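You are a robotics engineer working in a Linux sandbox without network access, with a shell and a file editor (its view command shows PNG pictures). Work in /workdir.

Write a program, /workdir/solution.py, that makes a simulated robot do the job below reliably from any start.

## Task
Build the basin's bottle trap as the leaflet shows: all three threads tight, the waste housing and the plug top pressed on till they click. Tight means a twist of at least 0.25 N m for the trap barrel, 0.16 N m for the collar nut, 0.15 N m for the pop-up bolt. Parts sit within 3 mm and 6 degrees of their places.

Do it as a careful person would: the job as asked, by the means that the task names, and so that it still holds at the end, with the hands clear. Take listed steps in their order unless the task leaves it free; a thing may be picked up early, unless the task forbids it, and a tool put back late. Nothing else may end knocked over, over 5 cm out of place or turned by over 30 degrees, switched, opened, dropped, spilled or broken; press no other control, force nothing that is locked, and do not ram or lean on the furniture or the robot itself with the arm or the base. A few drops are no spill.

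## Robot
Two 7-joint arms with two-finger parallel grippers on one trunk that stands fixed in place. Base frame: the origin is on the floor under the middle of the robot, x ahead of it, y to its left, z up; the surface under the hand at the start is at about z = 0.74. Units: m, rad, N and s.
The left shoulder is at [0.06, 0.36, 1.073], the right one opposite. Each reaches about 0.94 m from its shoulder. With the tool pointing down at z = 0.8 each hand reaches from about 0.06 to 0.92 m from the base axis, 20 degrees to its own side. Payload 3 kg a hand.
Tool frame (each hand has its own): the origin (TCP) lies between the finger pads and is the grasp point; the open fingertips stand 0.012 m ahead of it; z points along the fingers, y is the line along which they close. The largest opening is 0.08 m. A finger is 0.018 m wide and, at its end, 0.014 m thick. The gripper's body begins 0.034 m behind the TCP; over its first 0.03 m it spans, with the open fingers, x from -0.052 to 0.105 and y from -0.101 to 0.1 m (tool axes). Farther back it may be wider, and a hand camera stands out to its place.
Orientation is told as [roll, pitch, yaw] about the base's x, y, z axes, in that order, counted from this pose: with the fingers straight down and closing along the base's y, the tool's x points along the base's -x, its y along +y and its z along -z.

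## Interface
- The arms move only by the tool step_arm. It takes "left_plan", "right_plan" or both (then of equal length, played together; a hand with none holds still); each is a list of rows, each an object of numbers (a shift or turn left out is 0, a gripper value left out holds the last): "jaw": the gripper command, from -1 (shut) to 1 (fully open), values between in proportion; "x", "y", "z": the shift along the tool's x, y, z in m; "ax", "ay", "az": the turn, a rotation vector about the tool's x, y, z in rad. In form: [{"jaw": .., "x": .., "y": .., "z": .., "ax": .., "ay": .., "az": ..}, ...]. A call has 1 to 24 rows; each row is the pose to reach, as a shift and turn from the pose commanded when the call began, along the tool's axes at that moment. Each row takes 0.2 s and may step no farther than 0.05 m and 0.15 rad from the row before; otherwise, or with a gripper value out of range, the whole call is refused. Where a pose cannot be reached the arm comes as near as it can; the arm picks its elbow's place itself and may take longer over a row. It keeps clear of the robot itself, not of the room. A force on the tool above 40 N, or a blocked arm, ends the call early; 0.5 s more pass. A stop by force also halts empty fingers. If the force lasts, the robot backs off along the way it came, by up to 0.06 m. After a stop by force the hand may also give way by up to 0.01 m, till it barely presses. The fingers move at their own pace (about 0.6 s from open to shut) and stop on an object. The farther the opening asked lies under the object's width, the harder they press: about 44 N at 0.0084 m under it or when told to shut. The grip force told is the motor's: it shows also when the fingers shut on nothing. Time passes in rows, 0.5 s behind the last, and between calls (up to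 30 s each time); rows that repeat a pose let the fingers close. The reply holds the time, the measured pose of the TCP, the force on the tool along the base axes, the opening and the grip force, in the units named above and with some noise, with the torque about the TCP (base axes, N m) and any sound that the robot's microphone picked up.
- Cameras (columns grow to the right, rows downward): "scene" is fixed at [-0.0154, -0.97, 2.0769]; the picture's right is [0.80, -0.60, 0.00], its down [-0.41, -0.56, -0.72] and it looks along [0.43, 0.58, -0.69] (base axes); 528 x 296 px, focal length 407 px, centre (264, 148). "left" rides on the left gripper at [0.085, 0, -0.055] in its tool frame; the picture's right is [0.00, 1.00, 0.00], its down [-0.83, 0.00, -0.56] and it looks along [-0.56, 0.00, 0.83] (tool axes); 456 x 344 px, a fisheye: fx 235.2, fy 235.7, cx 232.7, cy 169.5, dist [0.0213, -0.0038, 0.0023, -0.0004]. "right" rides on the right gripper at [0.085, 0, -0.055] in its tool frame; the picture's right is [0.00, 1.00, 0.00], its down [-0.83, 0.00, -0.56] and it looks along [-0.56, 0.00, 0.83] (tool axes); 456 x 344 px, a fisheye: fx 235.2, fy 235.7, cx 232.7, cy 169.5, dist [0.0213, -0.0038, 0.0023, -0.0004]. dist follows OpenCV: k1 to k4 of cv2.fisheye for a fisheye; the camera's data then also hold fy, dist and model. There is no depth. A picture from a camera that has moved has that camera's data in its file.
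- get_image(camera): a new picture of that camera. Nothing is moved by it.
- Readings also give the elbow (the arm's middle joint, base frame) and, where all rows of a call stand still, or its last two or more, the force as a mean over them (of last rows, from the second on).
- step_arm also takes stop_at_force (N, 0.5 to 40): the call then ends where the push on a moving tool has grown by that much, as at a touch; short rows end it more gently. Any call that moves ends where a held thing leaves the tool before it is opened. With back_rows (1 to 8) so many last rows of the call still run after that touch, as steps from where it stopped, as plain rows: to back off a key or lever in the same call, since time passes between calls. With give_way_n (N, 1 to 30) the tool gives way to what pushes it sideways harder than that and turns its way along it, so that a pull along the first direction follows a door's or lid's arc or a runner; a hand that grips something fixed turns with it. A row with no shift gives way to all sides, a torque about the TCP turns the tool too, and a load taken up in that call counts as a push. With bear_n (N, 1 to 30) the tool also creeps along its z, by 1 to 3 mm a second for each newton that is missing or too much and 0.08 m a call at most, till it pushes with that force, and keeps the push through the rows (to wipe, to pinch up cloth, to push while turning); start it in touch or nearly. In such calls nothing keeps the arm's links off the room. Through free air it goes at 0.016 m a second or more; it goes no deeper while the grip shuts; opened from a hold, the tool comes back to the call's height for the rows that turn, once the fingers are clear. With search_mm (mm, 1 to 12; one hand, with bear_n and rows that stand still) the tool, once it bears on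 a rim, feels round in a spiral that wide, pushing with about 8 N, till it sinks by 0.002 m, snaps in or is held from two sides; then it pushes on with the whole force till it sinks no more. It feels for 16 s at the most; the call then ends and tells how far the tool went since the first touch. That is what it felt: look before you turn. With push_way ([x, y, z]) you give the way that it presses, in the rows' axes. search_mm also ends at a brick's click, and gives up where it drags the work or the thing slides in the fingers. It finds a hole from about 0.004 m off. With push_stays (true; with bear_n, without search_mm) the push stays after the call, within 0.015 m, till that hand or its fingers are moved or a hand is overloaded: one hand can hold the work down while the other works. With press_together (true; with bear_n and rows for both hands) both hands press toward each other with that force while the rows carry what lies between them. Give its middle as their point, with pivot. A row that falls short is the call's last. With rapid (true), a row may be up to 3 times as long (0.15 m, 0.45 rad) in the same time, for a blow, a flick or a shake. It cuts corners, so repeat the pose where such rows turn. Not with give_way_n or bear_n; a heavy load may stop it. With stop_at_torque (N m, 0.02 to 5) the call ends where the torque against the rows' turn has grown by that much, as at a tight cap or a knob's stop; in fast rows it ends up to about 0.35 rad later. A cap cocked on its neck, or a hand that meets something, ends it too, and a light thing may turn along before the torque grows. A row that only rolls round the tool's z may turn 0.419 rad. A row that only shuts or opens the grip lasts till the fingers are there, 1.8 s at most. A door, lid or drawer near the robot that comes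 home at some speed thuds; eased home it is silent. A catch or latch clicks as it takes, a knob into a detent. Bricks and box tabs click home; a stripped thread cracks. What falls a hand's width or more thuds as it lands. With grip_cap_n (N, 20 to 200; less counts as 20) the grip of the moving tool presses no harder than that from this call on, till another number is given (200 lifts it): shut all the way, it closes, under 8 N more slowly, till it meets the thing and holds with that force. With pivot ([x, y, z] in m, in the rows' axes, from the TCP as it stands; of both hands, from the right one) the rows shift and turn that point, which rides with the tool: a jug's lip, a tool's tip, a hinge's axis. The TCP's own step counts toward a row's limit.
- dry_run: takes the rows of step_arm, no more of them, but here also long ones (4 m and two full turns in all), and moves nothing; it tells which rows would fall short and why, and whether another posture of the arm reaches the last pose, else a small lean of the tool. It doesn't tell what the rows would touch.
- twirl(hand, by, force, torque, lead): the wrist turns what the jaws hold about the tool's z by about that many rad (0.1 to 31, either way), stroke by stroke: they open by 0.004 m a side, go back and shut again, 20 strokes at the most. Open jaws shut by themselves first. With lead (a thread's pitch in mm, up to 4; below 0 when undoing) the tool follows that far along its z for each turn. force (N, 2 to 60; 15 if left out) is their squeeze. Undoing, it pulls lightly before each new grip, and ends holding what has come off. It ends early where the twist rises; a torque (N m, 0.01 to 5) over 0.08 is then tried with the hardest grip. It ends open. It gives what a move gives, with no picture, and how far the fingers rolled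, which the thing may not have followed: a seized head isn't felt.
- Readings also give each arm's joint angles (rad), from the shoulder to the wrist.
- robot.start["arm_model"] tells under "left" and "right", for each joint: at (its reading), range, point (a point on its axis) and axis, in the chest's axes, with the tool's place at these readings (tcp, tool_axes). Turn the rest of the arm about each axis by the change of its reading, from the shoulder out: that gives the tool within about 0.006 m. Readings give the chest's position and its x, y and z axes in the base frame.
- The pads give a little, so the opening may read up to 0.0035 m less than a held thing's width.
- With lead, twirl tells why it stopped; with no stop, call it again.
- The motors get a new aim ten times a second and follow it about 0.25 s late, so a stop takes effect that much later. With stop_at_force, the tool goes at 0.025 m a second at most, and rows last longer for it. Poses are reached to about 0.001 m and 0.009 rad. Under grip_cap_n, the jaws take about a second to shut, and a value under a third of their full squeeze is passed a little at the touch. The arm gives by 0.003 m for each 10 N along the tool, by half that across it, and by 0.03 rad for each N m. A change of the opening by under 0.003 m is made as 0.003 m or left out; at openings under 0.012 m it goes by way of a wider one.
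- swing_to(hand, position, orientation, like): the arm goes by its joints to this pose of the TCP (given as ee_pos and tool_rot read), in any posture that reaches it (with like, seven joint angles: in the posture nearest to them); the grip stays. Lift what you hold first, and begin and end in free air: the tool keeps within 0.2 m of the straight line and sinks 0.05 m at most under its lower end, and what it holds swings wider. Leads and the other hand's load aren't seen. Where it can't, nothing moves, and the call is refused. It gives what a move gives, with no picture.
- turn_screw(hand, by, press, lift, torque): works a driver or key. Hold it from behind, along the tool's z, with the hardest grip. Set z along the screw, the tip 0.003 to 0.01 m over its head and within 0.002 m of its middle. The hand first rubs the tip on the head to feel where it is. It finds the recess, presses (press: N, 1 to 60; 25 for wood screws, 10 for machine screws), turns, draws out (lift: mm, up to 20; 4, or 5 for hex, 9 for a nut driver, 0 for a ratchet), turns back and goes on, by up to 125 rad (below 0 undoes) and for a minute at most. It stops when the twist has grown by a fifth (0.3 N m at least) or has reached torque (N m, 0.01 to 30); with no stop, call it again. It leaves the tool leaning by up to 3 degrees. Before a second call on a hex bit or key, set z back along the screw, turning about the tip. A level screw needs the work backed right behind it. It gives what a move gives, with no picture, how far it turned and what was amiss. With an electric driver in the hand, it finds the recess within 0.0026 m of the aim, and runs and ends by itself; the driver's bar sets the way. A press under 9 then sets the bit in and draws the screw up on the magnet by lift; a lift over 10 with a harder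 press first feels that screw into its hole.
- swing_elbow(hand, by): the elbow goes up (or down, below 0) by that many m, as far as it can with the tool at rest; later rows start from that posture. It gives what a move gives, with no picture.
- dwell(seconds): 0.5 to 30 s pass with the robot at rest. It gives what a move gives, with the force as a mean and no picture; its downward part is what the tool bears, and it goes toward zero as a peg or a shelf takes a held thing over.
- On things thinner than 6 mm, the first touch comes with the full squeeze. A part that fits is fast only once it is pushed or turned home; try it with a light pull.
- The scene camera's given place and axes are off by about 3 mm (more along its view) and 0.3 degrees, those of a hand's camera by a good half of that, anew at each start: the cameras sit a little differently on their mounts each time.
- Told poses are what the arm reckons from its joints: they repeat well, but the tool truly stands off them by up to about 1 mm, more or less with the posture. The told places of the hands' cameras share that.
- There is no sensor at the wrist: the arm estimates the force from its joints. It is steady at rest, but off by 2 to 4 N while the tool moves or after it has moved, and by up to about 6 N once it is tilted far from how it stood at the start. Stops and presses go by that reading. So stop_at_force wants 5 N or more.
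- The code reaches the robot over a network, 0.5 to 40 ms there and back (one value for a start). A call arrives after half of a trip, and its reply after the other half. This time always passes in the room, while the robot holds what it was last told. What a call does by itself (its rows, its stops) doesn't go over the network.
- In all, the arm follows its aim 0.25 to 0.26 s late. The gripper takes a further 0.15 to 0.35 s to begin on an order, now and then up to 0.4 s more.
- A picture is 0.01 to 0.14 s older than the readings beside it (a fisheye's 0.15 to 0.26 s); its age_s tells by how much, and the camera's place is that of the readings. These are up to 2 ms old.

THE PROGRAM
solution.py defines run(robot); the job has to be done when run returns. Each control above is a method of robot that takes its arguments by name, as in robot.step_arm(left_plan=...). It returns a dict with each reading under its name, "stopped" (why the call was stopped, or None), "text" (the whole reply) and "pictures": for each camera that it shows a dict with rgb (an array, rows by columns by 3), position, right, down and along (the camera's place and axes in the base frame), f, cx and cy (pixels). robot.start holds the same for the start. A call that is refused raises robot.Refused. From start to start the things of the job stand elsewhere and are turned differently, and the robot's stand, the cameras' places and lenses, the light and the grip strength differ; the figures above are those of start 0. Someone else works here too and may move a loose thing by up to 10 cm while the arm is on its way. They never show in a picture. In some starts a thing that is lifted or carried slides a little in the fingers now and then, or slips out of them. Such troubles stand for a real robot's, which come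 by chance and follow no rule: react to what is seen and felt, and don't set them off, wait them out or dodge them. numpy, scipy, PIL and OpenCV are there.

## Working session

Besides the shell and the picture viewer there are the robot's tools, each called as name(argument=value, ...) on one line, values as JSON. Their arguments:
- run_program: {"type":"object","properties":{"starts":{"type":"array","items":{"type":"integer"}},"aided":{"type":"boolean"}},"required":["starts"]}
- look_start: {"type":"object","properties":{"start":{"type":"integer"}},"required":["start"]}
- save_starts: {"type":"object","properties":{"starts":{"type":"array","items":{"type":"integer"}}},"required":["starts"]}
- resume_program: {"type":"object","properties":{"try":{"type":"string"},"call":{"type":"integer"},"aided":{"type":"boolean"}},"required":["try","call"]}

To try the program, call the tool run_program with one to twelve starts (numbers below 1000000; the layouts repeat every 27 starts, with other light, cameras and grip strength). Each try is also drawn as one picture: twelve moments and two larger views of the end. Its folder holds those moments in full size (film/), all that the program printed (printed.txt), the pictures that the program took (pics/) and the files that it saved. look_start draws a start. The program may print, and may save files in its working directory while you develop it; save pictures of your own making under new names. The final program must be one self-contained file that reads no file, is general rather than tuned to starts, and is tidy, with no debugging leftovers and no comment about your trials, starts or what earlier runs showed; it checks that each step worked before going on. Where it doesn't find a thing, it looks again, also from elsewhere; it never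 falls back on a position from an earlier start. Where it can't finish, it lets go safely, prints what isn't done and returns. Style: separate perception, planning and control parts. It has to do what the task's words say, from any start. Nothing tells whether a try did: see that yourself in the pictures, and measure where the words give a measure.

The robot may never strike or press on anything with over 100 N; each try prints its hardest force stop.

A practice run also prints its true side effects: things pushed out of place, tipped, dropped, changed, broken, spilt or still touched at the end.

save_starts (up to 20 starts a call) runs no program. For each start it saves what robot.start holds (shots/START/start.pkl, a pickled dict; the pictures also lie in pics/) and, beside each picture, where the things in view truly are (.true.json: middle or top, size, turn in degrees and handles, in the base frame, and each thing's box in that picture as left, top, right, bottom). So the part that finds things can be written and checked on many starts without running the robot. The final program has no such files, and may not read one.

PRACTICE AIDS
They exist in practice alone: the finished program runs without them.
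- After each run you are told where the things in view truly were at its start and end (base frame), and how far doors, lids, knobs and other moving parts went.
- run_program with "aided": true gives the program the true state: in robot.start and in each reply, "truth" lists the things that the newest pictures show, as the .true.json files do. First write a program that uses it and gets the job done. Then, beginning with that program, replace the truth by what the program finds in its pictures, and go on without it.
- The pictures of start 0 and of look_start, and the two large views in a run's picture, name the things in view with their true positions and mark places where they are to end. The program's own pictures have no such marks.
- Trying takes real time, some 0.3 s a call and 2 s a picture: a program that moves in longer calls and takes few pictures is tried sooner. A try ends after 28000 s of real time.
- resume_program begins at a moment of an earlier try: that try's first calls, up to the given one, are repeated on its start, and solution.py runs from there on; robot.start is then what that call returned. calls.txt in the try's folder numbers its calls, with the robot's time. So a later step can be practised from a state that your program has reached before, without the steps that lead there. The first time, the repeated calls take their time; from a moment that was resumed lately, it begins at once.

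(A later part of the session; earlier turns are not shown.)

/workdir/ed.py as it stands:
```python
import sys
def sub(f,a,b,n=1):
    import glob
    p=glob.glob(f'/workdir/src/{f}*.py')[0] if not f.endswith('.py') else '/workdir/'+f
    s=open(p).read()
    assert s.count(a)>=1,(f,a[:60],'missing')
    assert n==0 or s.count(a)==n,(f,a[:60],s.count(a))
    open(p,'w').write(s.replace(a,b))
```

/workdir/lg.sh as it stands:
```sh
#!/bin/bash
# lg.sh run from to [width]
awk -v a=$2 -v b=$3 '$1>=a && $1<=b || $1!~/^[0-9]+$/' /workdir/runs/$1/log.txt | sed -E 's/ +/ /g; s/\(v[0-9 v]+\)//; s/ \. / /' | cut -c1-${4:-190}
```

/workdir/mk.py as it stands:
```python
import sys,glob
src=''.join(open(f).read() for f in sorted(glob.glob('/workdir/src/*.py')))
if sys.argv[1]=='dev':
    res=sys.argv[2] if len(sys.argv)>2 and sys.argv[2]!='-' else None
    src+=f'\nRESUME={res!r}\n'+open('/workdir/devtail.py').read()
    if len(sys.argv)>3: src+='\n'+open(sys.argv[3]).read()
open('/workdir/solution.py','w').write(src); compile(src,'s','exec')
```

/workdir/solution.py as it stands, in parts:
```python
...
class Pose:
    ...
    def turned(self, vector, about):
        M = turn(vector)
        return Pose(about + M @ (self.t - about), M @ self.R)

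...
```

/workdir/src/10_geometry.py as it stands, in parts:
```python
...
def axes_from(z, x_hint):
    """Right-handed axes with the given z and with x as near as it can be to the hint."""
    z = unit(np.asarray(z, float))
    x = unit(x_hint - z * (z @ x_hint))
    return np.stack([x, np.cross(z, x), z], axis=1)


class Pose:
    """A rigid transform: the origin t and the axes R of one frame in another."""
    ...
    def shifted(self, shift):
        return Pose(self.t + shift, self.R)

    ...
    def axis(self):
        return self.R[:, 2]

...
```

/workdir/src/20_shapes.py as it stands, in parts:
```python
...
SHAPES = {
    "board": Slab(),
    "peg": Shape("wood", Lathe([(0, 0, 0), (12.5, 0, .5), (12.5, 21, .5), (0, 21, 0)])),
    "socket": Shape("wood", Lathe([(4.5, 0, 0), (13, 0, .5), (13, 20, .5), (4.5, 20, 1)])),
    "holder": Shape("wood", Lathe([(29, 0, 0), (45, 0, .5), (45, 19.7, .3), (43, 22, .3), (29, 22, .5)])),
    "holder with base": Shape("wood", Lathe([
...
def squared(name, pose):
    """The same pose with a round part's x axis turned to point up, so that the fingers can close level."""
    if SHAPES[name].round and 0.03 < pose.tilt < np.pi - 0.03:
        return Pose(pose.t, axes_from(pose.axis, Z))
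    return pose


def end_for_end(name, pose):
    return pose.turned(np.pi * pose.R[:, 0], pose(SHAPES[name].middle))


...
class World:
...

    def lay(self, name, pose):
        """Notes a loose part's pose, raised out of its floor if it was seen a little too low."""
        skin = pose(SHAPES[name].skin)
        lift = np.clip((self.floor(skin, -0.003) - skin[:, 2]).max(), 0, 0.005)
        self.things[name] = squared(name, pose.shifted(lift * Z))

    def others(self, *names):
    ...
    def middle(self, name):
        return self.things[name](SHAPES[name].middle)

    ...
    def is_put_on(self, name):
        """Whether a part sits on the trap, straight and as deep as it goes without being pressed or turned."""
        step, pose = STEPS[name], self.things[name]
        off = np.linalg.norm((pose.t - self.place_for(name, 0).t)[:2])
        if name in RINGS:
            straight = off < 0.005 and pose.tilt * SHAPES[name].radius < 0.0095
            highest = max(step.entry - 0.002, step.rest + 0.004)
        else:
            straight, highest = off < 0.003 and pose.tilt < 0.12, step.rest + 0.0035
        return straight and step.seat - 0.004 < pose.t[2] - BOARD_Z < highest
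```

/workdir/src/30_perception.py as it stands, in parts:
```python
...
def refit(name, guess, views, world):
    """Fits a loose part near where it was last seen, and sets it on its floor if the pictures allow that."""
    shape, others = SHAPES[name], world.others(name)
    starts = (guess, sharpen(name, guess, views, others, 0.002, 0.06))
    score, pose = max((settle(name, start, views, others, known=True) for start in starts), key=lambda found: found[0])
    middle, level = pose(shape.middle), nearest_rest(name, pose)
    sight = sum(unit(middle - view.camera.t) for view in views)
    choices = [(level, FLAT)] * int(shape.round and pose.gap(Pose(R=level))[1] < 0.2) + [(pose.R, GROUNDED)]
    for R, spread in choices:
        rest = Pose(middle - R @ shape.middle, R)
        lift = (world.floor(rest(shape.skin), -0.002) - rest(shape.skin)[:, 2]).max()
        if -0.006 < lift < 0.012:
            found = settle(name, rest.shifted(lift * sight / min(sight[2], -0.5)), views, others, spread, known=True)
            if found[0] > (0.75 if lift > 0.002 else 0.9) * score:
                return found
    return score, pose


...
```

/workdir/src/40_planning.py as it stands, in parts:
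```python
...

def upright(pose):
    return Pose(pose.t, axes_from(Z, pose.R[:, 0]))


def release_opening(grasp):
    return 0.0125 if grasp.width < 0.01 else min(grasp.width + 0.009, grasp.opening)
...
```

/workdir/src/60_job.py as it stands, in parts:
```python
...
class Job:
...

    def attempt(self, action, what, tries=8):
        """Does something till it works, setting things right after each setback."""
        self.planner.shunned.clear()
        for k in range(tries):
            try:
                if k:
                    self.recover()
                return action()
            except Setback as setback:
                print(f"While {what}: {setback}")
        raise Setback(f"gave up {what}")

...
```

```bash
cd /workdir; cat src/50_control.py; cat devtail.py
```

```text
# ======================================================================
# Control
# ======================================================================

ROWS, ROW_SHIFT, ROW_TURN, ROW_ROLL = 24, 0.04, 0.13, 0.4
TWIST_STEP, TWIST_MARGIN, GIVE = 0.14, 1.3, 0.03
TOUCH, FIRM_SQUEEZE, RING_SQUEEZE = 7.0, 200, 20
PARKED = {"left": Pose([0.52, 0.45, 1.0], DOWN), "right": Pose([0.52, -0.45, 1.0], DOWN)}


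class Setback(Exception):
    """A move or a check went wrong; the step starts anew from what is then seen."""


def rows_through(poses):
    """Each pose as a shift and a turn; a turn grows past half a circle where the poses go on that way."""
    rows, last = [], np.zeros(3)
    for pose in poses:
        vector = turn_of(pose.R)
        last = min(vector, vector - 2 * np.pi * unit(vector), key=lambda choice: np.linalg.norm(choice - last))
        rows.append(np.r_[pose.t, last])
    return np.array(rows)


def plan_of(rows):
    return [dict(zip(("x", "y", "z", "ax", "ay", "az"), map(float, row))) for row in rows]


def paced(path, step):
    """Poses one row apart along a path, gathering speed at its start and losing it toward its end."""
    gaps = np.array([a.gap(b) for a, b in pairwise(path)])
    marks = np.r_[0, np.cumsum((gaps / (step, ROW_TURN)).max(axis=1) + 1e-9)]
    speeds = np.zeros(0)
    while speeds.sum() < marks[-1]:
        k = np.arange(len(speeds) + 1)
        speeds = np.minimum(np.minimum(0.4 * (k + 1), 0.15 * (k[::-1] + 1) ** 1.4 + 0.0015 / step), 1)
    places = np.interp(np.cumsum(speeds) / speeds.sum() * marks[-1], marks, np.arange(len(path)))
    firsts = np.minimum(places.astype(int), len(path) - 2)
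    return [path[i].toward(path[i + 1], place - i) for i, place in zip(firsts, places)]


class Rig:
    """The robot's controls and readings, in terms of poses."""

    def __init__(self, robot):
        self.robot, self.readings, self.clicks = robot, dict(robot.start), 0
        self.mounts = {hand: Pose() for hand in HANDS}

    def call(self, control, **arguments):
        try:
            reply = getattr(self.robot, control)(**arguments)
        except self.robot.Refused as refusal:
            raise Setback(f"{control} was refused: {refusal}") from refusal
        self.readings.update(reply)
        self.clicks += "heard" in reply["text"] and any(word in reply["text"] for word in ("snap", "click"))
        return reply

    def pose(self, hand):
        R = Rotation.from_euler("xyz", self.readings[f"{hand}_tool_rot"]).as_matrix() @ DOWN
        return Pose(self.readings[f"{hand}_ee_pos"], R)

    def width(self, hand):
        return self.readings[f"{hand}_width"]

    def force(self, hand):
        return np.array(self.readings[f"{hand}_contact_force"])

    def strains(self, hand, axis):
        """Three measures of the twist with which a hand turns a thing clockwise against the other hand.

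        They are the torque on the one, the moment on the other about the thing's axis, and how far that one gives.
        """
        side = other(hand)
        torques = {each: self.readings[f"{each}_wrist_torque"][2] for each in HANDS}
        moment = torques[side] + np.cross(self.pose(side).t - axis, self.force(side))[2]
        return np.array([torques[hand], -moment, -azimuth(self.pose(side).axis) / GIVE])

    def look(self, hand):
        time.sleep(0.3)
        picture = self.call("get_image", camera=hand)["pictures"][hand]
        return View(picture, hand, self.pose(hand), self.width(hand), self.mounts)

    def step(self, hand, rows, stop_at_force=None):
        """Plays rows from the pose last commanded. Returns whether the touch that was asked for ended them."""
        guard = {"stop_at_force": stop_at_force} if stop_at_force else {}
        stopped = self.call("step_arm", **{f"{hand}_plan": plan_of(rows)}, **guard)["stopped"]
        if stopped and not (stop_at_force and "as was asked" in stopped):
            raise Setback(stopped)
        return bool(stopped)

    def follow(self, hand, poses, stop_at_force=None):
        """Takes the tool through poses one row apart. Returns whether a touch ended the way."""
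        while poses:
            back = self.pose(hand).inverse()
            rows = rows_through([back @ pose for pose in poses[:ROWS]])
            leaps = np.linalg.norm(np.diff(rows[:, 3:], axis=0), axis=1) > 0.148
            count = leaps.argmax() + 1 if leaps.any() else len(rows)
            if self.step(hand, rows[:count], stop_at_force):
                return True
            distance, angle = self.pose(hand).gap(poses[count - 1])
            if distance > 0.007 or angle > 0.05:
                raise Setback(f"the {hand} arm fell short of its aim")
            poses = poses[count:]
        return False

    def move(self, hand, goal, step=ROW_SHIFT / 2, stop_at_force=None):
        return self.follow(hand, paced([self.pose(hand), goal], step), stop_at_force)

    def trim(self, hand, goal):
        """Corrects what a move has left over, as long as that helps."""
        before = np.inf
        for _ in range(3):
            error = max(np.array(self.pose(hand).gap(goal)) / (0.0005, 0.007))
            if error < 1 or error > 0.8 * before:
                return
            self.move(hand, goal)
            before = error

    def feel(self, hand, goal, step=0.004, force=TOUCH):
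        """Moves slowly toward the goal till something stops the hand twice. Returns how far short it stands."""
        short = np.inf
        for _ in range(5):
            touched = self.move(hand, goal, step, force)
            before, short = short, self.pose(hand).gap(goal)[0]
            if not touched or short > before - 0.001:
                break
        return short

    def reaches(self, hand, poses):
        """Whether the arm can follow these poses from where it stands."""
        back = self.pose(hand).inverse()
        picks = np.unique(np.linspace(0, len(poses) - 1, ROWS).round().astype(int))
        rows = rows_through([back @ poses[i] for i in picks])
        return "fall short" not in self.call("dry_run", **{f"{hand}_plan": plan_of(rows)})["text"]

    def push(self, hand, depth):
        """Lowers the hand's aim, whatever holds the hand back."""
        down = -self.pose(hand).R[2]
        self.step(hand, [np.r_[down * depth * share, 0, 0, 0] for share in (0.5, 1, 1)])

    def swivel(self, hand, angle, sink=0.0):
        """Turns the hand's aim clockwise about the vertical through its pads, and lowers it on the way."""
        down = -self.pose(hand).R[2]
        axis, stride = (Z, ROW_ROLL) if down[2] > 0.9995 else (down, ROW_TURN)
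        calls = int(abs(angle) / stride / (ROWS - 3)) + 1
        count = int(abs(angle) / stride / calls + 0.7) + 1
        shares = np.cumsum([0.5] + [1] * (count - 1) + [0.5]) / count / calls
        rows = [np.r_[axis * sink * s + PAD_CENTRE * (Z - turn(axis * angle * s) @ Z), axis * angle * s] for s in shares]
        for _ in range(calls):
            self.step(hand, rows)

    def set_jaws(self, hand, opening, squeeze=None):
        cap = {"grip_cap_n": squeeze} if squeeze else {}
        self.call("step_arm", **{f"{hand}_plan": [{"jaw": float(np.clip(opening / 0.04 - 1, -1, 1))}]}, **cap)

    def grip(self, hand, width, squeeze=FIRM_SQUEEZE):
        """Shuts the fingers and checks that they hold something of this width."""
        for _ in range(2):
            self.set_jaws(hand, 0.0, squeeze)
            if self.width(hand) < width + 0.002:
                break
        if not self.holds(hand, width):
            raise Setback(f"the {hand} hand has shut to {self.width(hand):.4f} m, not to {width:.4f} m")

    def holds(self, hand, width):
        return max(width - 0.0045, 0.0018) < self.width(hand) < width + 0.003

    def swing(self, hand, goal, joints):
        angles = Rotation.from_matrix(goal.R @ DOWN).as_euler("xyz")
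        self.call("swing_to", hand=hand, position=goal.t.tolist(), orientation=angles.tolist(), like=joints.tolist())


# What a hand has taken: the part, how the hand holds it now, and how it rested before.
Load = namedtuple("Load", "name grasp rested")
# Places round the aim at which a part is tried when it lands on a rim.
TRIALS = [np.zeros(3)] + [radius * heading(k * np.pi / 3 + twist)
                          for radius, twist in ((0.0013, 0), (0.0026, np.pi / 6)) for k in (0, 3, 1, 4, 2, 5)]


class Hands:
    """Moves of the hands among the things: travelling, taking, putting, pressing and turning."""

    def __init__(self, rig, planner, world):
        self.rig, self.planner, self.world = rig, planner, world
        self.loads, self.at_work = dict.fromkeys(HANDS), dict.fromkeys(HANDS, True)

    @contextmanager
    def trying(self, hand, tool):
        """Has later plans shun this pose of the hand if what is done there ends in a setback."""
        try:
            yield
        except Setback:
            self.planner.shunned.append((hand, tool))
            raise

    def travel(self, hand, goal, opening=None, near=(), alone=True):
        """Takes a hand through the air to a pose; unless told otherwise, the other hand first leaves the board."""
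        rig, load = self.rig, self.loads[hand]
        if alone and self.at_work[other(hand)] and not self._leave(other(hand)):
            self.park_both()
        if opening is not None and abs(rig.width(hand) - opening) > 0.002:
            rig.set_jaws(hand, opening)
        with self.trying(hand, goal):
            while not self._take_route(hand, goal, near):
                if not self.at_work[hand]:
                    raise Setback(f"the {hand} hand has no free way")
                self.park(hand)
        if load and not rig.holds(hand, load.grasp.width):
            raise Setback(f"the {load.name} is no longer held")

    def _take_route(self, hand, goal, near):
        rig, load, world = self.rig, self.loads[hand], self.world
        skin = load.grasp.tool.local(SHAPES[load.name].skin[::3]) if load else None
        beside = (rig.pose(other(hand)), rig.width(other(hand)))
        routes = self.planner.routes(world, hand, rig.pose(hand), goal, rig.width(hand), skin, near, beside)
        for legs in islice(routes, 10):
            starts = [rig.pose(hand)] + [leg[-1] for leg in legs]
            poses = [pose for start, leg in zip(starts, legs) for pose in paced([start, *leg], ROW_SHIFT)]
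            if rig.reaches(hand, poses):
                self.at_work[hand] = True
                rig.follow(hand, poses)
                return True
        return False

    def park(self, hand):
        if not self._leave(hand):
            raise Setback(f"the {hand} hand has no free way off the board")

    def park_both(self):
        """Takes both hands off the board; one may have to wait for the other."""
        for hand in [hand for hand in HANDS if not self._leave(hand)]:
            self.park(hand)

    def _leave(self, hand):
        """Takes a hand off the board and brings its arm back to an easy posture. Returns whether it had a way."""
        rig, goal = self.rig, PARKED[hand]
        if not self._take_route(hand, goal, ()):
            pose = rig.pose(hand)
            inward = 0.06 * unit((self.planner.arms[hand].shoulder - pose.t) * (1, 1, 0))
            ways = [pose.shifted(shift).at_height(max(pose.t[2], z))
                    for z in (1.08, 1.03) for shift in (2 * inward, inward, 0 * Z)]
            if not any(self._take_route(hand, way, ()) for way in ways):
                return False
        easy = self.planner.arms[hand].solve([goal])[2][0]
        if np.abs(rig.readings[f"{hand}_joint angles"] - easy).max() > 0.25:
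            rig.swing(hand, goal, easy)
        self.at_work[hand] = False
        return True

    def close_in(self, hand, tool, grasp, squeeze=FIRM_SQUEEZE):
        """Brings the open fingers from a hover round a part, and shuts them."""
        with self.trying(hand, tool):
            self.rig.move(hand, tool.backed(0.035), 0.01)
            self.feel_in(hand, tool.backed(0.035), tool)
            self.rig.grip(hand, grasp.width, squeeze)

    def feel_in(self, hand, start, tool):
        """Takes the open fingers from a start straight to where they are round a part."""
        self.rig.trim(hand, start)
        if self.rig.feel(hand, tool) > 0.003:
            raise Setback("something is in the fingers' way")
        self.rig.trim(hand, tool)

    def take(self, hand, name, grasp):
        """Grips a part from a hover over it and lifts it a little."""
        tool = self.world.things[name] @ grasp.tool
        self.close_in(hand, tool, grasp, RING_SQUEEZE if name in RINGS else FIRM_SQUEEZE)
        self.loads[hand] = Load(name, grasp, self.world.things.pop(name))
        self.rig.move(hand, tool.shifted(0.03 * Z), 0.01)

    def hold_as(self, hand, held):
        """Notes the pose that a hand's load has in its tool frame."""
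        load = self.loads[hand]
        self.loads[hand] = load._replace(grasp=load.grasp._replace(tool=held.inverse()))

    def let_go(self, hand, opening, back=HOVER):
        """Opens the fingers and draws them back along themselves."""
        self.rig.set_jaws(hand, opening)
        self.loads[hand] = None
        self.rig.move(hand, self.rig.pose(hand).backed(back), 0.012)

    def lower(self, hand, tool, entry, slack):
        """Lowers what a hand holds to where the tool has this pose; entry is how far above that it may meet a rim.

        Where it stops more than the slack too high, it is raised and tried a little aside.
        If it comes nearly down at best, it is left there for the cameras to judge.
        """
        stops = []
        for offset in TRIALS:
            stops.append(self.sink(hand, tool.shifted(offset), entry + 0.003, OVERSHOOT))
            if stops[-1] < slack:
                return
        if min(stops) > 0.0045:
            raise Setback("the part does not go down to its place")
        self.sink(hand, tool.shifted(TRIALS[np.argmin(stops)]), entry + 0.003, OVERSHOOT)

    def sink(self, hand, tool, above, below):
        """Feels down from above a pose to below it. Returns how far over the pose the hand is stopped."""
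        rig, start = self.rig, tool.shifted(above * Z)
        if rig.pose(hand).t[2] < start.t[2] - 0.001:
            rig.move(hand, rig.pose(hand).at_height(start.t[2]), 0.01)
        if rig.feel(hand, start) > 0.003:
            raise Setback("something is in the part's way")
        rig.trim(hand, start)
        rig.feel(hand, tool.shifted(-below * Z), 0.003)
        return rig.pose(hand).t[2] - tool.t[2]

    def hook_over(self, hand, tool, ring):
        """Lowers a ring that is held by its wall over a rim, its far side first and deepest.

        Returns whether the arm reaches that.
        """
        rig, inward = self.rig, unit((ring.t - tool.t) * (1, 1, 0))
        steep, slight = (tool.turned(dip * np.cross(Z, inward), tool.at_height(ring.t[2]).t) for dip in (0.17, 0.08))
        beyond = steep.shifted(0.0018 * inward + 0.0065 * Z)
        if not rig.reaches(hand, [beyond.shifted(0.01 * Z), beyond]):
            return False
        self.sink(hand, beyond, 0.01, 0.0)
        for goal in (steep.shifted(0.0055 * Z), slight.shifted(0.002 * Z), slight.shifted(-OVERSHOOT * Z)):
            rig.feel(hand, goal, 0.002)
        return True

    def pass_over(self, giver, part, grasp):
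        """Holds a load out in this pose, takes it with the other hand and draws the first one back."""
        rig, taker, (name, given, _) = self.rig, other(giver), self.loads[giver]
        self.travel(giver, part @ given.tool)
        rig.trim(giver, part @ given.tool)
        tool = part @ grasp.tool
        self.travel(taker, tool.backed(SIDE_HOVER), grasp.opening, alone=False)
        try:
            self.close_in(taker, tool, grasp)
        except Setback:
            self.let_go(taker, grasp.opening, SIDE_HOVER)
            raise
        self.loads[taker] = Load(name, grasp, Pose())
        self.let_go(giver, release_opening(given), SIDE_HOVER)

    def press(self, hand, tool, force, till_click=False):
        """Presses with the fingertips on what lies at the tool's pose. Returns whether it clicked."""
        rig, clicks, pushed = self.rig, self.rig.clicks, 0.0
        rig.move(hand, tool.shifted(0.008 * Z), 0.01)
        rig.trim(hand, tool.shifted(0.008 * Z))
        unloaded = rig.force(hand)[2]
        rig.feel(hand, tool.shifted(-0.012 * Z), 0.003)
        try:
            while rig.force(hand)[2] - unloaded < force and pushed < 0.04 and not (till_click and rig.clicks > clicks):
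                rig.push(hand, 0.0025)
                pushed += 0.0025
        finally:
            rig.push(hand, -pushed - 0.002)
            rig.move(hand, tool.shifted(HOVER * Z), 0.012)
        return rig.clicks > clicks

    def spread(self, hand, tool, opening):
        """Sets the fingertips, less open than this, on what lies at the tool's pose, and opens them there."""
        rig = self.rig
        rig.set_jaws(hand, opening - 0.0085)
        self.sink(hand, tool, 0.01, 0.0)
        rig.push(hand, 0.0015)
        rig.set_jaws(hand, opening)
        rig.push(hand, -0.0015)
        rig.move(hand, tool.shifted(HOVER * Z), 0.012)

    def stroke_start(self, name, sweep):
        return Pose(self.world.things[name].t) @ sweep.first

    def come_round(self, name, sweep):
        """Brings the open fingers from a hover down round a part, ready for a stroke."""
        tool = self.stroke_start(name, sweep)
        with self.trying(sweep.hand, tool):
            self.feel_in(sweep.hand, tool.shifted(HOVER * Z), tool)

    def rise_from(self, name, hand):
        """Opens the fingers round a part on the trap and lifts them off."""
        self.rig.set_jaws(hand, HOLDS[name][0] + 0.012)
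        self.rig.move(hand, self.rig.pose(hand).shifted(HOVER * Z), 0.012)

    def swing_back(self, name, sweep, angle):
        """Opens the fingers after a stroke and turns them back to its start."""
        self.rig.set_jaws(sweep.hand, HOLDS[name][0] + 0.012)
        self.rig.swivel(sweep.hand, -angle, -0.001)
        self.rig.trim(sweep.hand, self.stroke_start(name, sweep))

    def wind(self, name, sweep, angle):
        """Turns a threaded part clockwise, stroke by stroke, and leans on it so that the thread bites."""
        rig, hand, thread, lean = self.rig, sweep.hand, THREADS[name], 0.006
        strokes = int(np.ceil(angle / sweep.angle))
        for stroke in range(strokes):
            if stroke:
                self.swing_back(name, sweep, angle / strokes)
            lead = np.clip(self.world.proud(name), 0, thread.pitch * angle / strokes / (2 * np.pi))
            rig.grip(hand, HOLDS[name][0], 30)
            rig.push(hand, lean)
            height = rig.pose(hand).t[2]
            rig.swivel(hand, angle / strokes, lead)
            sunk = np.clip(height - rig.pose(hand).t[2] + 0.0003, 0, lead)
            rig.push(hand, sunk - lead - lean)
            self.world.things[name] = self.world.things[name].shifted(-sunk * Z)

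    def twist(self, name, sweep):
        """Twists a part against the other hand till the twist has thrice been high. Returns how high it was.

        The squeeze is so light that the fingers slip before the thread is overloaded; it grows if they slip too soon.
        """
        rig, hand, thread, axis = self.rig, sweep.hand, THREADS[name], self.world.things[name].t
        steps, squeeze = max(int(min(sweep.angle, 1.8) / TWIST_STEP), 1), thread.squeeze
        rig.call("dwell", seconds=0.5)
        unloaded, twists, level = rig.strains(hand, axis), [0.0, 0.0], 0.0
        for stroke in range(int(12 / (steps * TWIST_STEP)) + 1):
            if stroke:
                self.swing_back(name, sweep, steps * TWIST_STEP)
            rig.grip(hand, HOLDS[name][0], squeeze)
            for _ in range(steps):
                rig.swivel(hand, TWIST_STEP)
                twists.append(np.median(rig.strains(hand, axis) - unloaded))
                level = sorted(twists[-8:])[-3]
                if level > TWIST_MARGIN * thread.twist:
                    return level
            if level > 0.7 * thread.twist:
                squeeze = min(1.25 * squeeze, FIRM_SQUEEZE)
        return level


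# ---- dev ----
import pickle, traceback, functools
_S=dict(n=0,saved=[],depth=0,rig=None,truth={},t0=time.time()); _F=open('log.txt','w')
_TN={'hair sieve':'sieve','base seal':'seal','dip tube':'tube','tube washer':'washer','waste gasket':'gasket','strainer flange':'flange','trap barrel':'barrel','collar nut':'nut','waste housing':'housing','pop-up bolt':'bolt','plug top':'plug','trap base':'base'}
def _f(x):
    if isinstance(x,Pose): return f'<{x.t[0]*1000:.1f} {x.t[1]*1000:.1f} {x.t[2]*1000:.1f} t{np.degrees(x.tilt):.1f} x{np.degrees(azimuth(x.R[:,0])):.0f}>'
    if isinstance(x,(float,np.floating)): return f'{x:.4g}'
    if isinstance(x,np.ndarray): return str(np.round(x,4).tolist())
    if isinstance(x,Carry): return f'Carry({x.cost:.1f} {x.hand} {_f(x.grasp)})'
    if isinstance(x,Grasp): return f'G{_f(x.tool)}w{x.width}'
    if isinstance(x,(tuple,list)): return '('+' '.join(map(_f,x))+')' if len(x)<7 else f'[{len(x)}]'
    if isinstance(x,View): return f'v{x.k}'
    if isinstance(x,(str,int,bool,np.bool_)) or x is None: return str(x)
    return '.'
def _log(*a):
    r=_S['rig']; _F.write(f"{_S['n']:4d} {r.readings['time_s'] if r else 0:6.0f} "+' '*_S['depth']+' '.join(map(_f,a))+'\n'); _F.flush()
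_print=print
def print(*a): _log('PRINT',*a); _print(f"[{_S['n']}]",*[str(x)[:170] for x in a])
def _tr(n):
    t=_S['truth'].get(n)
    return f"TRUTH {t['centre']} t{t['tilt']} y{t['yaw']}" if t else ''
def _trace(owner,name,after=None,enter=True):
    f=owner[name] if isinstance(owner,dict) else getattr(owner,name)
    def g(*a,**k):
        args=a if isinstance(owner,dict) else a[1:]
        if enter: _log(name,*args)
        _S['depth']+=1; t=time.process_time()
        try: r=f(*a,**k)
        finally: _S['depth']-=1
        t=time.process_time()-t
        if not enter: _log(name,*args,'->',r,after(a,r) if after else '',f'cpu{t:.0f}' if t>2 else '')
        return r
    owner.__setitem__(name,g) if isinstance(owner,dict) else setattr(owner,name,g)
_call=Rig.call
def _c(self,control,**k):
    _S['n']+=1; _S['rig']=self; r=_call(self,control,**k)
    if r.get('stopped') and 'as was asked' not in r['stopped']: _log('STOPPED',r['stopped'])
    for l in r['text'].split('\n'):
        if 'heard' in l or 'fall short' in l: _log('TEXT',l[:220])
    return r
Rig.call=_c
_look=Rig.look
def _l(self,hand):
    v=_look(self,hand); v.k=len(_S['saved']); R=self.readings
    _S['truth']={_TN[t['name']]:t for t in R.get('truth') or [] if t['name'] in _TN}
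    _S['saved'].append(dict(name=str(_S['n']),cam=hand,pic=R['pictures'][hand],truth=R.get('truth'),read={k:x for k,x in R.items() if k.startswith(hand)},
        things={k:(p.t,p.R) for k,p in _S['job'].world.things.items()},built=list(_S['job'].world.built),mounts={h:(m.t,m.R) for h,m in self.mounts.items()}))
    return v
Rig.look=_l
def _mid(a,r):
    if r[1] is None: return ''
    off=SHAPES[a[0]].middle+(0.0175*X if a[0]=='barrel' else 0); return f'mid{_f(r[1](off))} '+_tr(a[0])
def _held(a,r):
    off=SHAPES[a[0]].middle+(0.0175*X if a[0]=='barrel' else 0); d=a[1].gap(r[1]); return f'd{_f(r[1].t-a[1].t)} a{d[1]:.3f} mid{_f((a[2][0].tool@r[1])(off))} '+_tr(a[0])
G=globals()
for n in('refit','fit_on_trap','search'): _trace(G,n,_mid,False)
_trace(G,'fit_held',_held,False); _trace(G,'fit_slid',_held,False); _trace(G,'thread_ripple',None,False)
_trace(Rig,'feel',lambda a,r:f'at{_f(a[0].pose(a[1]))} F{_f(a[0].force(a[1]))}',False)
_trace(Rig,'grip',lambda a,r:f"w{a[0].width(a[1])} f{a[0].readings[a[1]+'_finger_force']}",False)
_trace(Rig,'push',lambda a,r:f'z{a[0].pose(a[1]).t[2]:.4f} F{_f(a[0].force(a[1]))}',False)
_trace(Rig,'strains',None,False); _trace(Hands,'sink',None,False); _trace(G,'fit_lean',None,False); _trace(Rig,'swing')
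for n in('to_trap','to_free_spot','outlet_turn'): _trace(Planner,n,None,False)
for n in('travel','_leave','take','let_go','lower','press','wind','twist','pass_over','hook_over','hold_as'): _trace(Hands,n)
for n in('survey','relocate','find','inspect','look_at'): _trace(Scout,n)
for n in('recover','move_aside','set_down','put_on','press_on','unhook','turn_part','tighten','hold_trap','release_trap','turn_over','straighten','check_last_step'): _trace(Job,n)
_trace(Scout,'aim_at',lambda a,r:_f(a[0].world.things[a[1]])+_tr(a[1]),False)
_install=Job.install
def _i(self,name):
    _log('=====',name,f"real{time.time()-_S['t0']:.0f} cpu{time.process_time():.0f}"); _dump(self); return _install(self,name)
_tighten=Job.tighten
def _t(self,name): _dump(self); return _tighten(self,name)
Job.tighten=_t
def _dump(self):
    w=self.world; P=lambda p:(p.t,p.R)
    pickle.dump(dict(things={k:P(p) for k,p in w.things.items()},board=P(w.board),built=w.built,mounts={h:P(m) for h,m in self.rig.mounts.items()},done=self.done,fastened=self.fastened,at_work=self.hands.at_work,inspected=self.scout.inspected,start=_S['start'],n=_S['n'],readings={k:x for k,x in self.rig.readings.items() if k not in('pictures','truth')}),open(f"state{_S['n']}.pkl",'wb'))
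Job.install=_i
def run(robot):
    st=pickle.load(open(RESUME,'rb')) if RESUME else None
    if st:
        for k,x in {**st['readings'],**st['start']}.items(): robot.start.setdefault(k,x)
    _S['start']={k:robot.start[k] for k in('arm_model','chest position','chest axes')}
    job=_S['job']=Job(robot); _S['rig']=job.rig
    try:
        try:
            if st:
                w=job.world; w.board=Pose(*st['board']); w.things.update({k:Pose(*p) for k,p in st['things'].items()}); w.built+=st['built']; job.done+=st['done']; job.fastened|=st.get('fastened',set())
                job.rig.mounts.update({h:Pose(*p) for h,p in st['mounts'].items()}); job.hands.at_work.update(st['at_work']); job.scout.inspected|=st['inspected']; _S['n']=st['n']
                if 'EXTRA' in G: EXTRA(job)
                for name in STEPS:
                    if name not in job.done: job.attempt(lambda:job.build_up_to(name),f'fitting the {name}')
            else: job.build()
        except Setback as s: print(f'Stopping: {s}')
        job.finish()
    except Exception: _print(traceback.format_exc()[-900:]); _log(traceback.format_exc())
    finally: pickle.dump(_S['saved'],open('saved.pkl','wb'))
```

```bash
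cd /workdir; ./lg.sh 040_start13 49 100 200 | grep -v 'travel\|_leave\|swing\|feel\|look_at' | head -24
```

```text
 54 93 search washer  [0.6839, -0.1777] [0.9439, 0.0823] -> (0.7728 <813.8 -48.0 748.2 t1.0 x-0>) mid[0.8138, -0.048, 0.7516] TRUTH [0.815, -0.049, 0.751] t0 y123.0 
 54 93 move_aside washer
 54 93 inspect washer
 60 100 refit washer <813.8 -48.0 748.2 t1.0 x-0>  -> (0.6666 <814.0 -47.6 748.0 t0.0 x-0>) mid[0.814, -0.0476, 0.7514] TRUTH [0.815, -0.049, 0.751] t0 y123.0 
 60 100 to_free_spot -> Carry(2.4 right G<3.9 -16.7 14.9 t170.0 x-165>w0.0048) 
 64 106 refit washer <814.0 -47.6 748.0 t0.0 x-0>  -> (0.7627 <813.9 -47.7 747.9 t0.0 x-0>) mid[0.8139, -0.0477, 0.7513] TRUTH [0.815, -0.049, 0.751] t0 y123.0 
 67 108 refit washer <813.9 -47.7 747.9 t0.0 x-0>  -> (0.7751 <814.0 -47.7 748.0 t0.0 x-0>) mid[0.814, -0.0477, 0.7514] TRUTH [0.815, -0.049, 0.751] t0 y123.0 
 67 108 take right washer G<3.9 -16.7 14.9 t170.0 x-165>w0.0048
 71 116 grip right 0.0048 20 -> None w0.0044 f21.6 
 73 118 fit_held washer <2.1 17.2 14.7 t170.0 x-165>  -> (0.5924 <1.9 17.4 14.6 t169.8 x-165>) d[-0.0002, 0.0002, -0.0001] a0.003 mid[0.8144, -0.0469, 0.7822] TRUTH [0.816, -0.048, 0.782] t1 y120.0 
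 73 118 hold_as right <1.9 17.4 14.6 t169.8 x-165>
 73 118 set_down right [96]
 77 127 let_go right 0.0125
 80 130 refit washer <754.7 -209.9 747.9 t0.2 x60>  -> (0.7119 <754.3 -207.6 747.9 t0.0 x60>) mid[0.7543, -0.2076, 0.7513] TRUTH [0.755, -0.209, 0.751] t0 y180.0 
 80 130 to_trap housing -> Carry(0.8 right G<0.9 -0.9 32.7 t154.0 x135>w0.056) 
 80 130 ===== sieve real369 cpu48
 80 130 inspect sieve
 80 130 to_trap sieve -> Carry(0.2 left G<0.0 0.0 60.0 t180.0 x45>w0.008) 
 87 146 refit sieve <769.2 138.7 748.2 t0.5 x-0>  -> (0.6112 <770.3 139.3 748.0 t0.0 x0>) mid[0.7703, 0.1393, 0.777] TRUTH [0.769, 0.139, 0.777] t0 y151.0 
 90 148 refit sieve <770.3 139.3 748.0 t0.0 x0>  -> (0.6329 <770.5 139.5 747.9 t0.0 x0>) mid[0.7705, 0.1395, 0.7769] TRUTH [0.769, 0.139, 0.777] t0 y151.0 
 90 148 take left sieve G<0.0 0.0 60.0 t180.0 x45>w0.008
 95 155 grip left 0.008 200 -> None w0.0067 f42.8 
 97 157 fit_held sieve <0.0 0.0 60.0 t180.0 x45>  -> (0.5551 <-0.3 -0.2 59.9 t179.8 x45>) d[-0.0003, -0.0002, -0.0001] a0.004 mid[0.7703, 0.1392, 0.8073] TRUTH [0.769, 0.139, 0.808] t1 y150.0 
 97 157 hold_as left <-0.3 -0.2 59.9 t179.8 x45>
```

```bash
cd /workdir; cat > tmp/e.py <<'EOF'
import sys; sys.path.insert(0,'/workdir')
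from ed import sub
sub('20','''    def lay(self, name, pose):
        """Notes a loose part's pose, raised out of its floor if it was seen a little too low."""
        skin = pose(SHAPES[name].skin)
        lift = np.clip((self.floor(skin, -0.003) - skin[:, 2]).max(), 0, 0.005)
        self.things[name] = squared(name, pose.shifted(lift * Z))
''','''    def depth_in_floor(self, name, pose):
        """How deep a part in this pose would stick in its floor. One that is level is borne under its middle."""
        skin, level = pose(SHAPES[name].skin), abs(pose.axis[2]) > 0.999
        floor = self.floor(pose(SHAPES[name].middle[None])) if level else self.floor(skin, -0.003)
        return (floor - skin[:, 2]).max()

    def lay(self, name, pose):
        """Notes a loose part's pose: upright if it nearly is, and raised out of its floor if it was seen too low."""
        pose = upright(pose) if pose.tilt < 0.035 else pose
        self.things[name] = squared(name, pose.shifted(np.clip(self.depth_in_floor(name, pose), 0, 0.005) * Z))
''')
sub('20','''def end_for_end(name, pose):''','''def upright(pose):
    return Pose(pose.t, axes_from(Z, pose.R[:, 0]))


def end_for_end(name, pose):''')
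sub('40','''def upright(pose):
    return Pose(pose.t, axes_from(Z, pose.R[:, 0]))


''','')
sub('30','''        lift = (world.floor(rest(shape.skin), -0.002) - rest(shape.skin)[:, 2]).max()
''','''        lift = world.depth_in_floor(name, rest)
''')
sub('20','pose.tilt * SHAPES[name].radius < 0.0095','pose.tilt * SHAPES[name].radius < 0.0135')
sub('60','def attempt(self, action, what, tries=8):','def attempt(self, action, what, tries=12):')
EOF
python tmp/e.py; python mk.py dev; cat src/10_geometry.py | sed -n 1,110p
```

```text
"""Builds a basin's bottle trap from its loose parts with two arms.

Perception fits solids of revolution to the edges in the hand cameras' pictures.
Planning picks grasps and hand poses that the arms reach and that touch nothing.
Control moves the arms, guards every contact and works the threads.
The job goes through the leaflet's steps and checks each before the next.
"""
import copy
import time
from collections import namedtuple
from contextlib import contextmanager
from functools import partial
from itertools import islice, pairwise, product

import cv2
import numpy as np
from scipy.spatial.transform import Rotation

# ======================================================================
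# Geometry
# ======================================================================

X, Y, Z = np.eye(3)
HANDS = ("left", "right")
TABLE_Z = 0.740
BOARD_Z = TABLE_Z + 0.008
BOARD_HALF = np.array([0.1275, 0.37])
PAD_CENTRE, PAD_HALF = 0.003, 0.009
SPINS = np.linspace(0, 2 * np.pi, 24, endpoint=False)


def unit(v):
    return v / (np.linalg.norm(v, axis=-1, keepdims=True) + 1e-12)


def heading(angle):
    return np.array([np.cos(angle), np.sin(angle), 0.0])


def azimuth(v):
    return float(np.arctan2(v[1], v[0]))


def wrap(angle):
    return (angle + np.pi) % (2 * np.pi) - np.pi


def between(a, b):
    """The angle between two unit vectors."""
    return float(np.arccos(np.clip(a @ b, -1, 1)))


def turn(vector):
    """The rotation matrix of a rotation vector."""
    return cv2.Rodrigues(np.asarray(vector, float))[0]


def turn_of(matrix):
    """The rotation vector of a rotation matrix."""
    return Rotation.from_matrix(matrix).as_rotvec()


def axes_from(z, x_hint):
    """Right-handed axes with the given z and with x as near as it can be to the hint."""
    z = unit(np.asarray(z, float))
    x = unit(x_hint - z * (z @ x_hint))
    return np.stack([x, np.cross(z, x), z], axis=1)


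class Pose:
    """A rigid transform: the origin t and the axes R of one frame in another."""

    def __init__(self, t=(0, 0, 0), R=np.eye(3)):
        self.t, self.R = np.array(t, float), np.array(R, float)

    def __call__(self, points):
        return points @ self.R.T + self.t

    def __matmul__(self, other):
        return Pose(self(other.t), self.R @ other.R)

    def local(self, points):
        return (points - self.t) @ self.R

    def inverse(self):
        return Pose(-self.t @ self.R, self.R.T)

    def shifted(self, shift):
        return Pose(self.t + shift, self.R)

    def backed(self, distance):
        """The pose drawn back along its own z."""
        return self.shifted(-distance * self.axis)

    def at_height(self, z):
        return self.shifted((z - self.t[2]) * Z)

    def turned(self, vector, about):
        M = turn(vector)
        return Pose(about + M @ (self.t - about), M @ self.R)

    def gap(self, other):
        """Distance and angle to another pose."""
        return np.linalg.norm(other.t - self.t), np.linalg.norm(turn_of(self.R.T @ other.R))

    def toward(self, other, share):
        return Pose(self.t + share * (other.t - self.t), self.R @ turn(share * turn_of(self.R.T @ other.R)))

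    @property
    def axis(self):
```

```bash
cd /workdir; cat > tmp/e.py <<'EOF'
import sys; sys.path.insert(0,'/workdir')
from ed import sub
sub('20','''        pose = upright(pose) if pose.tilt < 0.035 else pose
''','''        if pose.tilt < 0.035:
            pose = pose.turned(np.cross(pose.axis, Z), pose(SHAPES[name].middle))
''')
EOF
python tmp/e.py; python mk.py dev; rm -rf tmp/src_051; cp -r src tmp/src_051; grep -n "RESUME=" solution.py
```

```text
2672:RESUME=None
```

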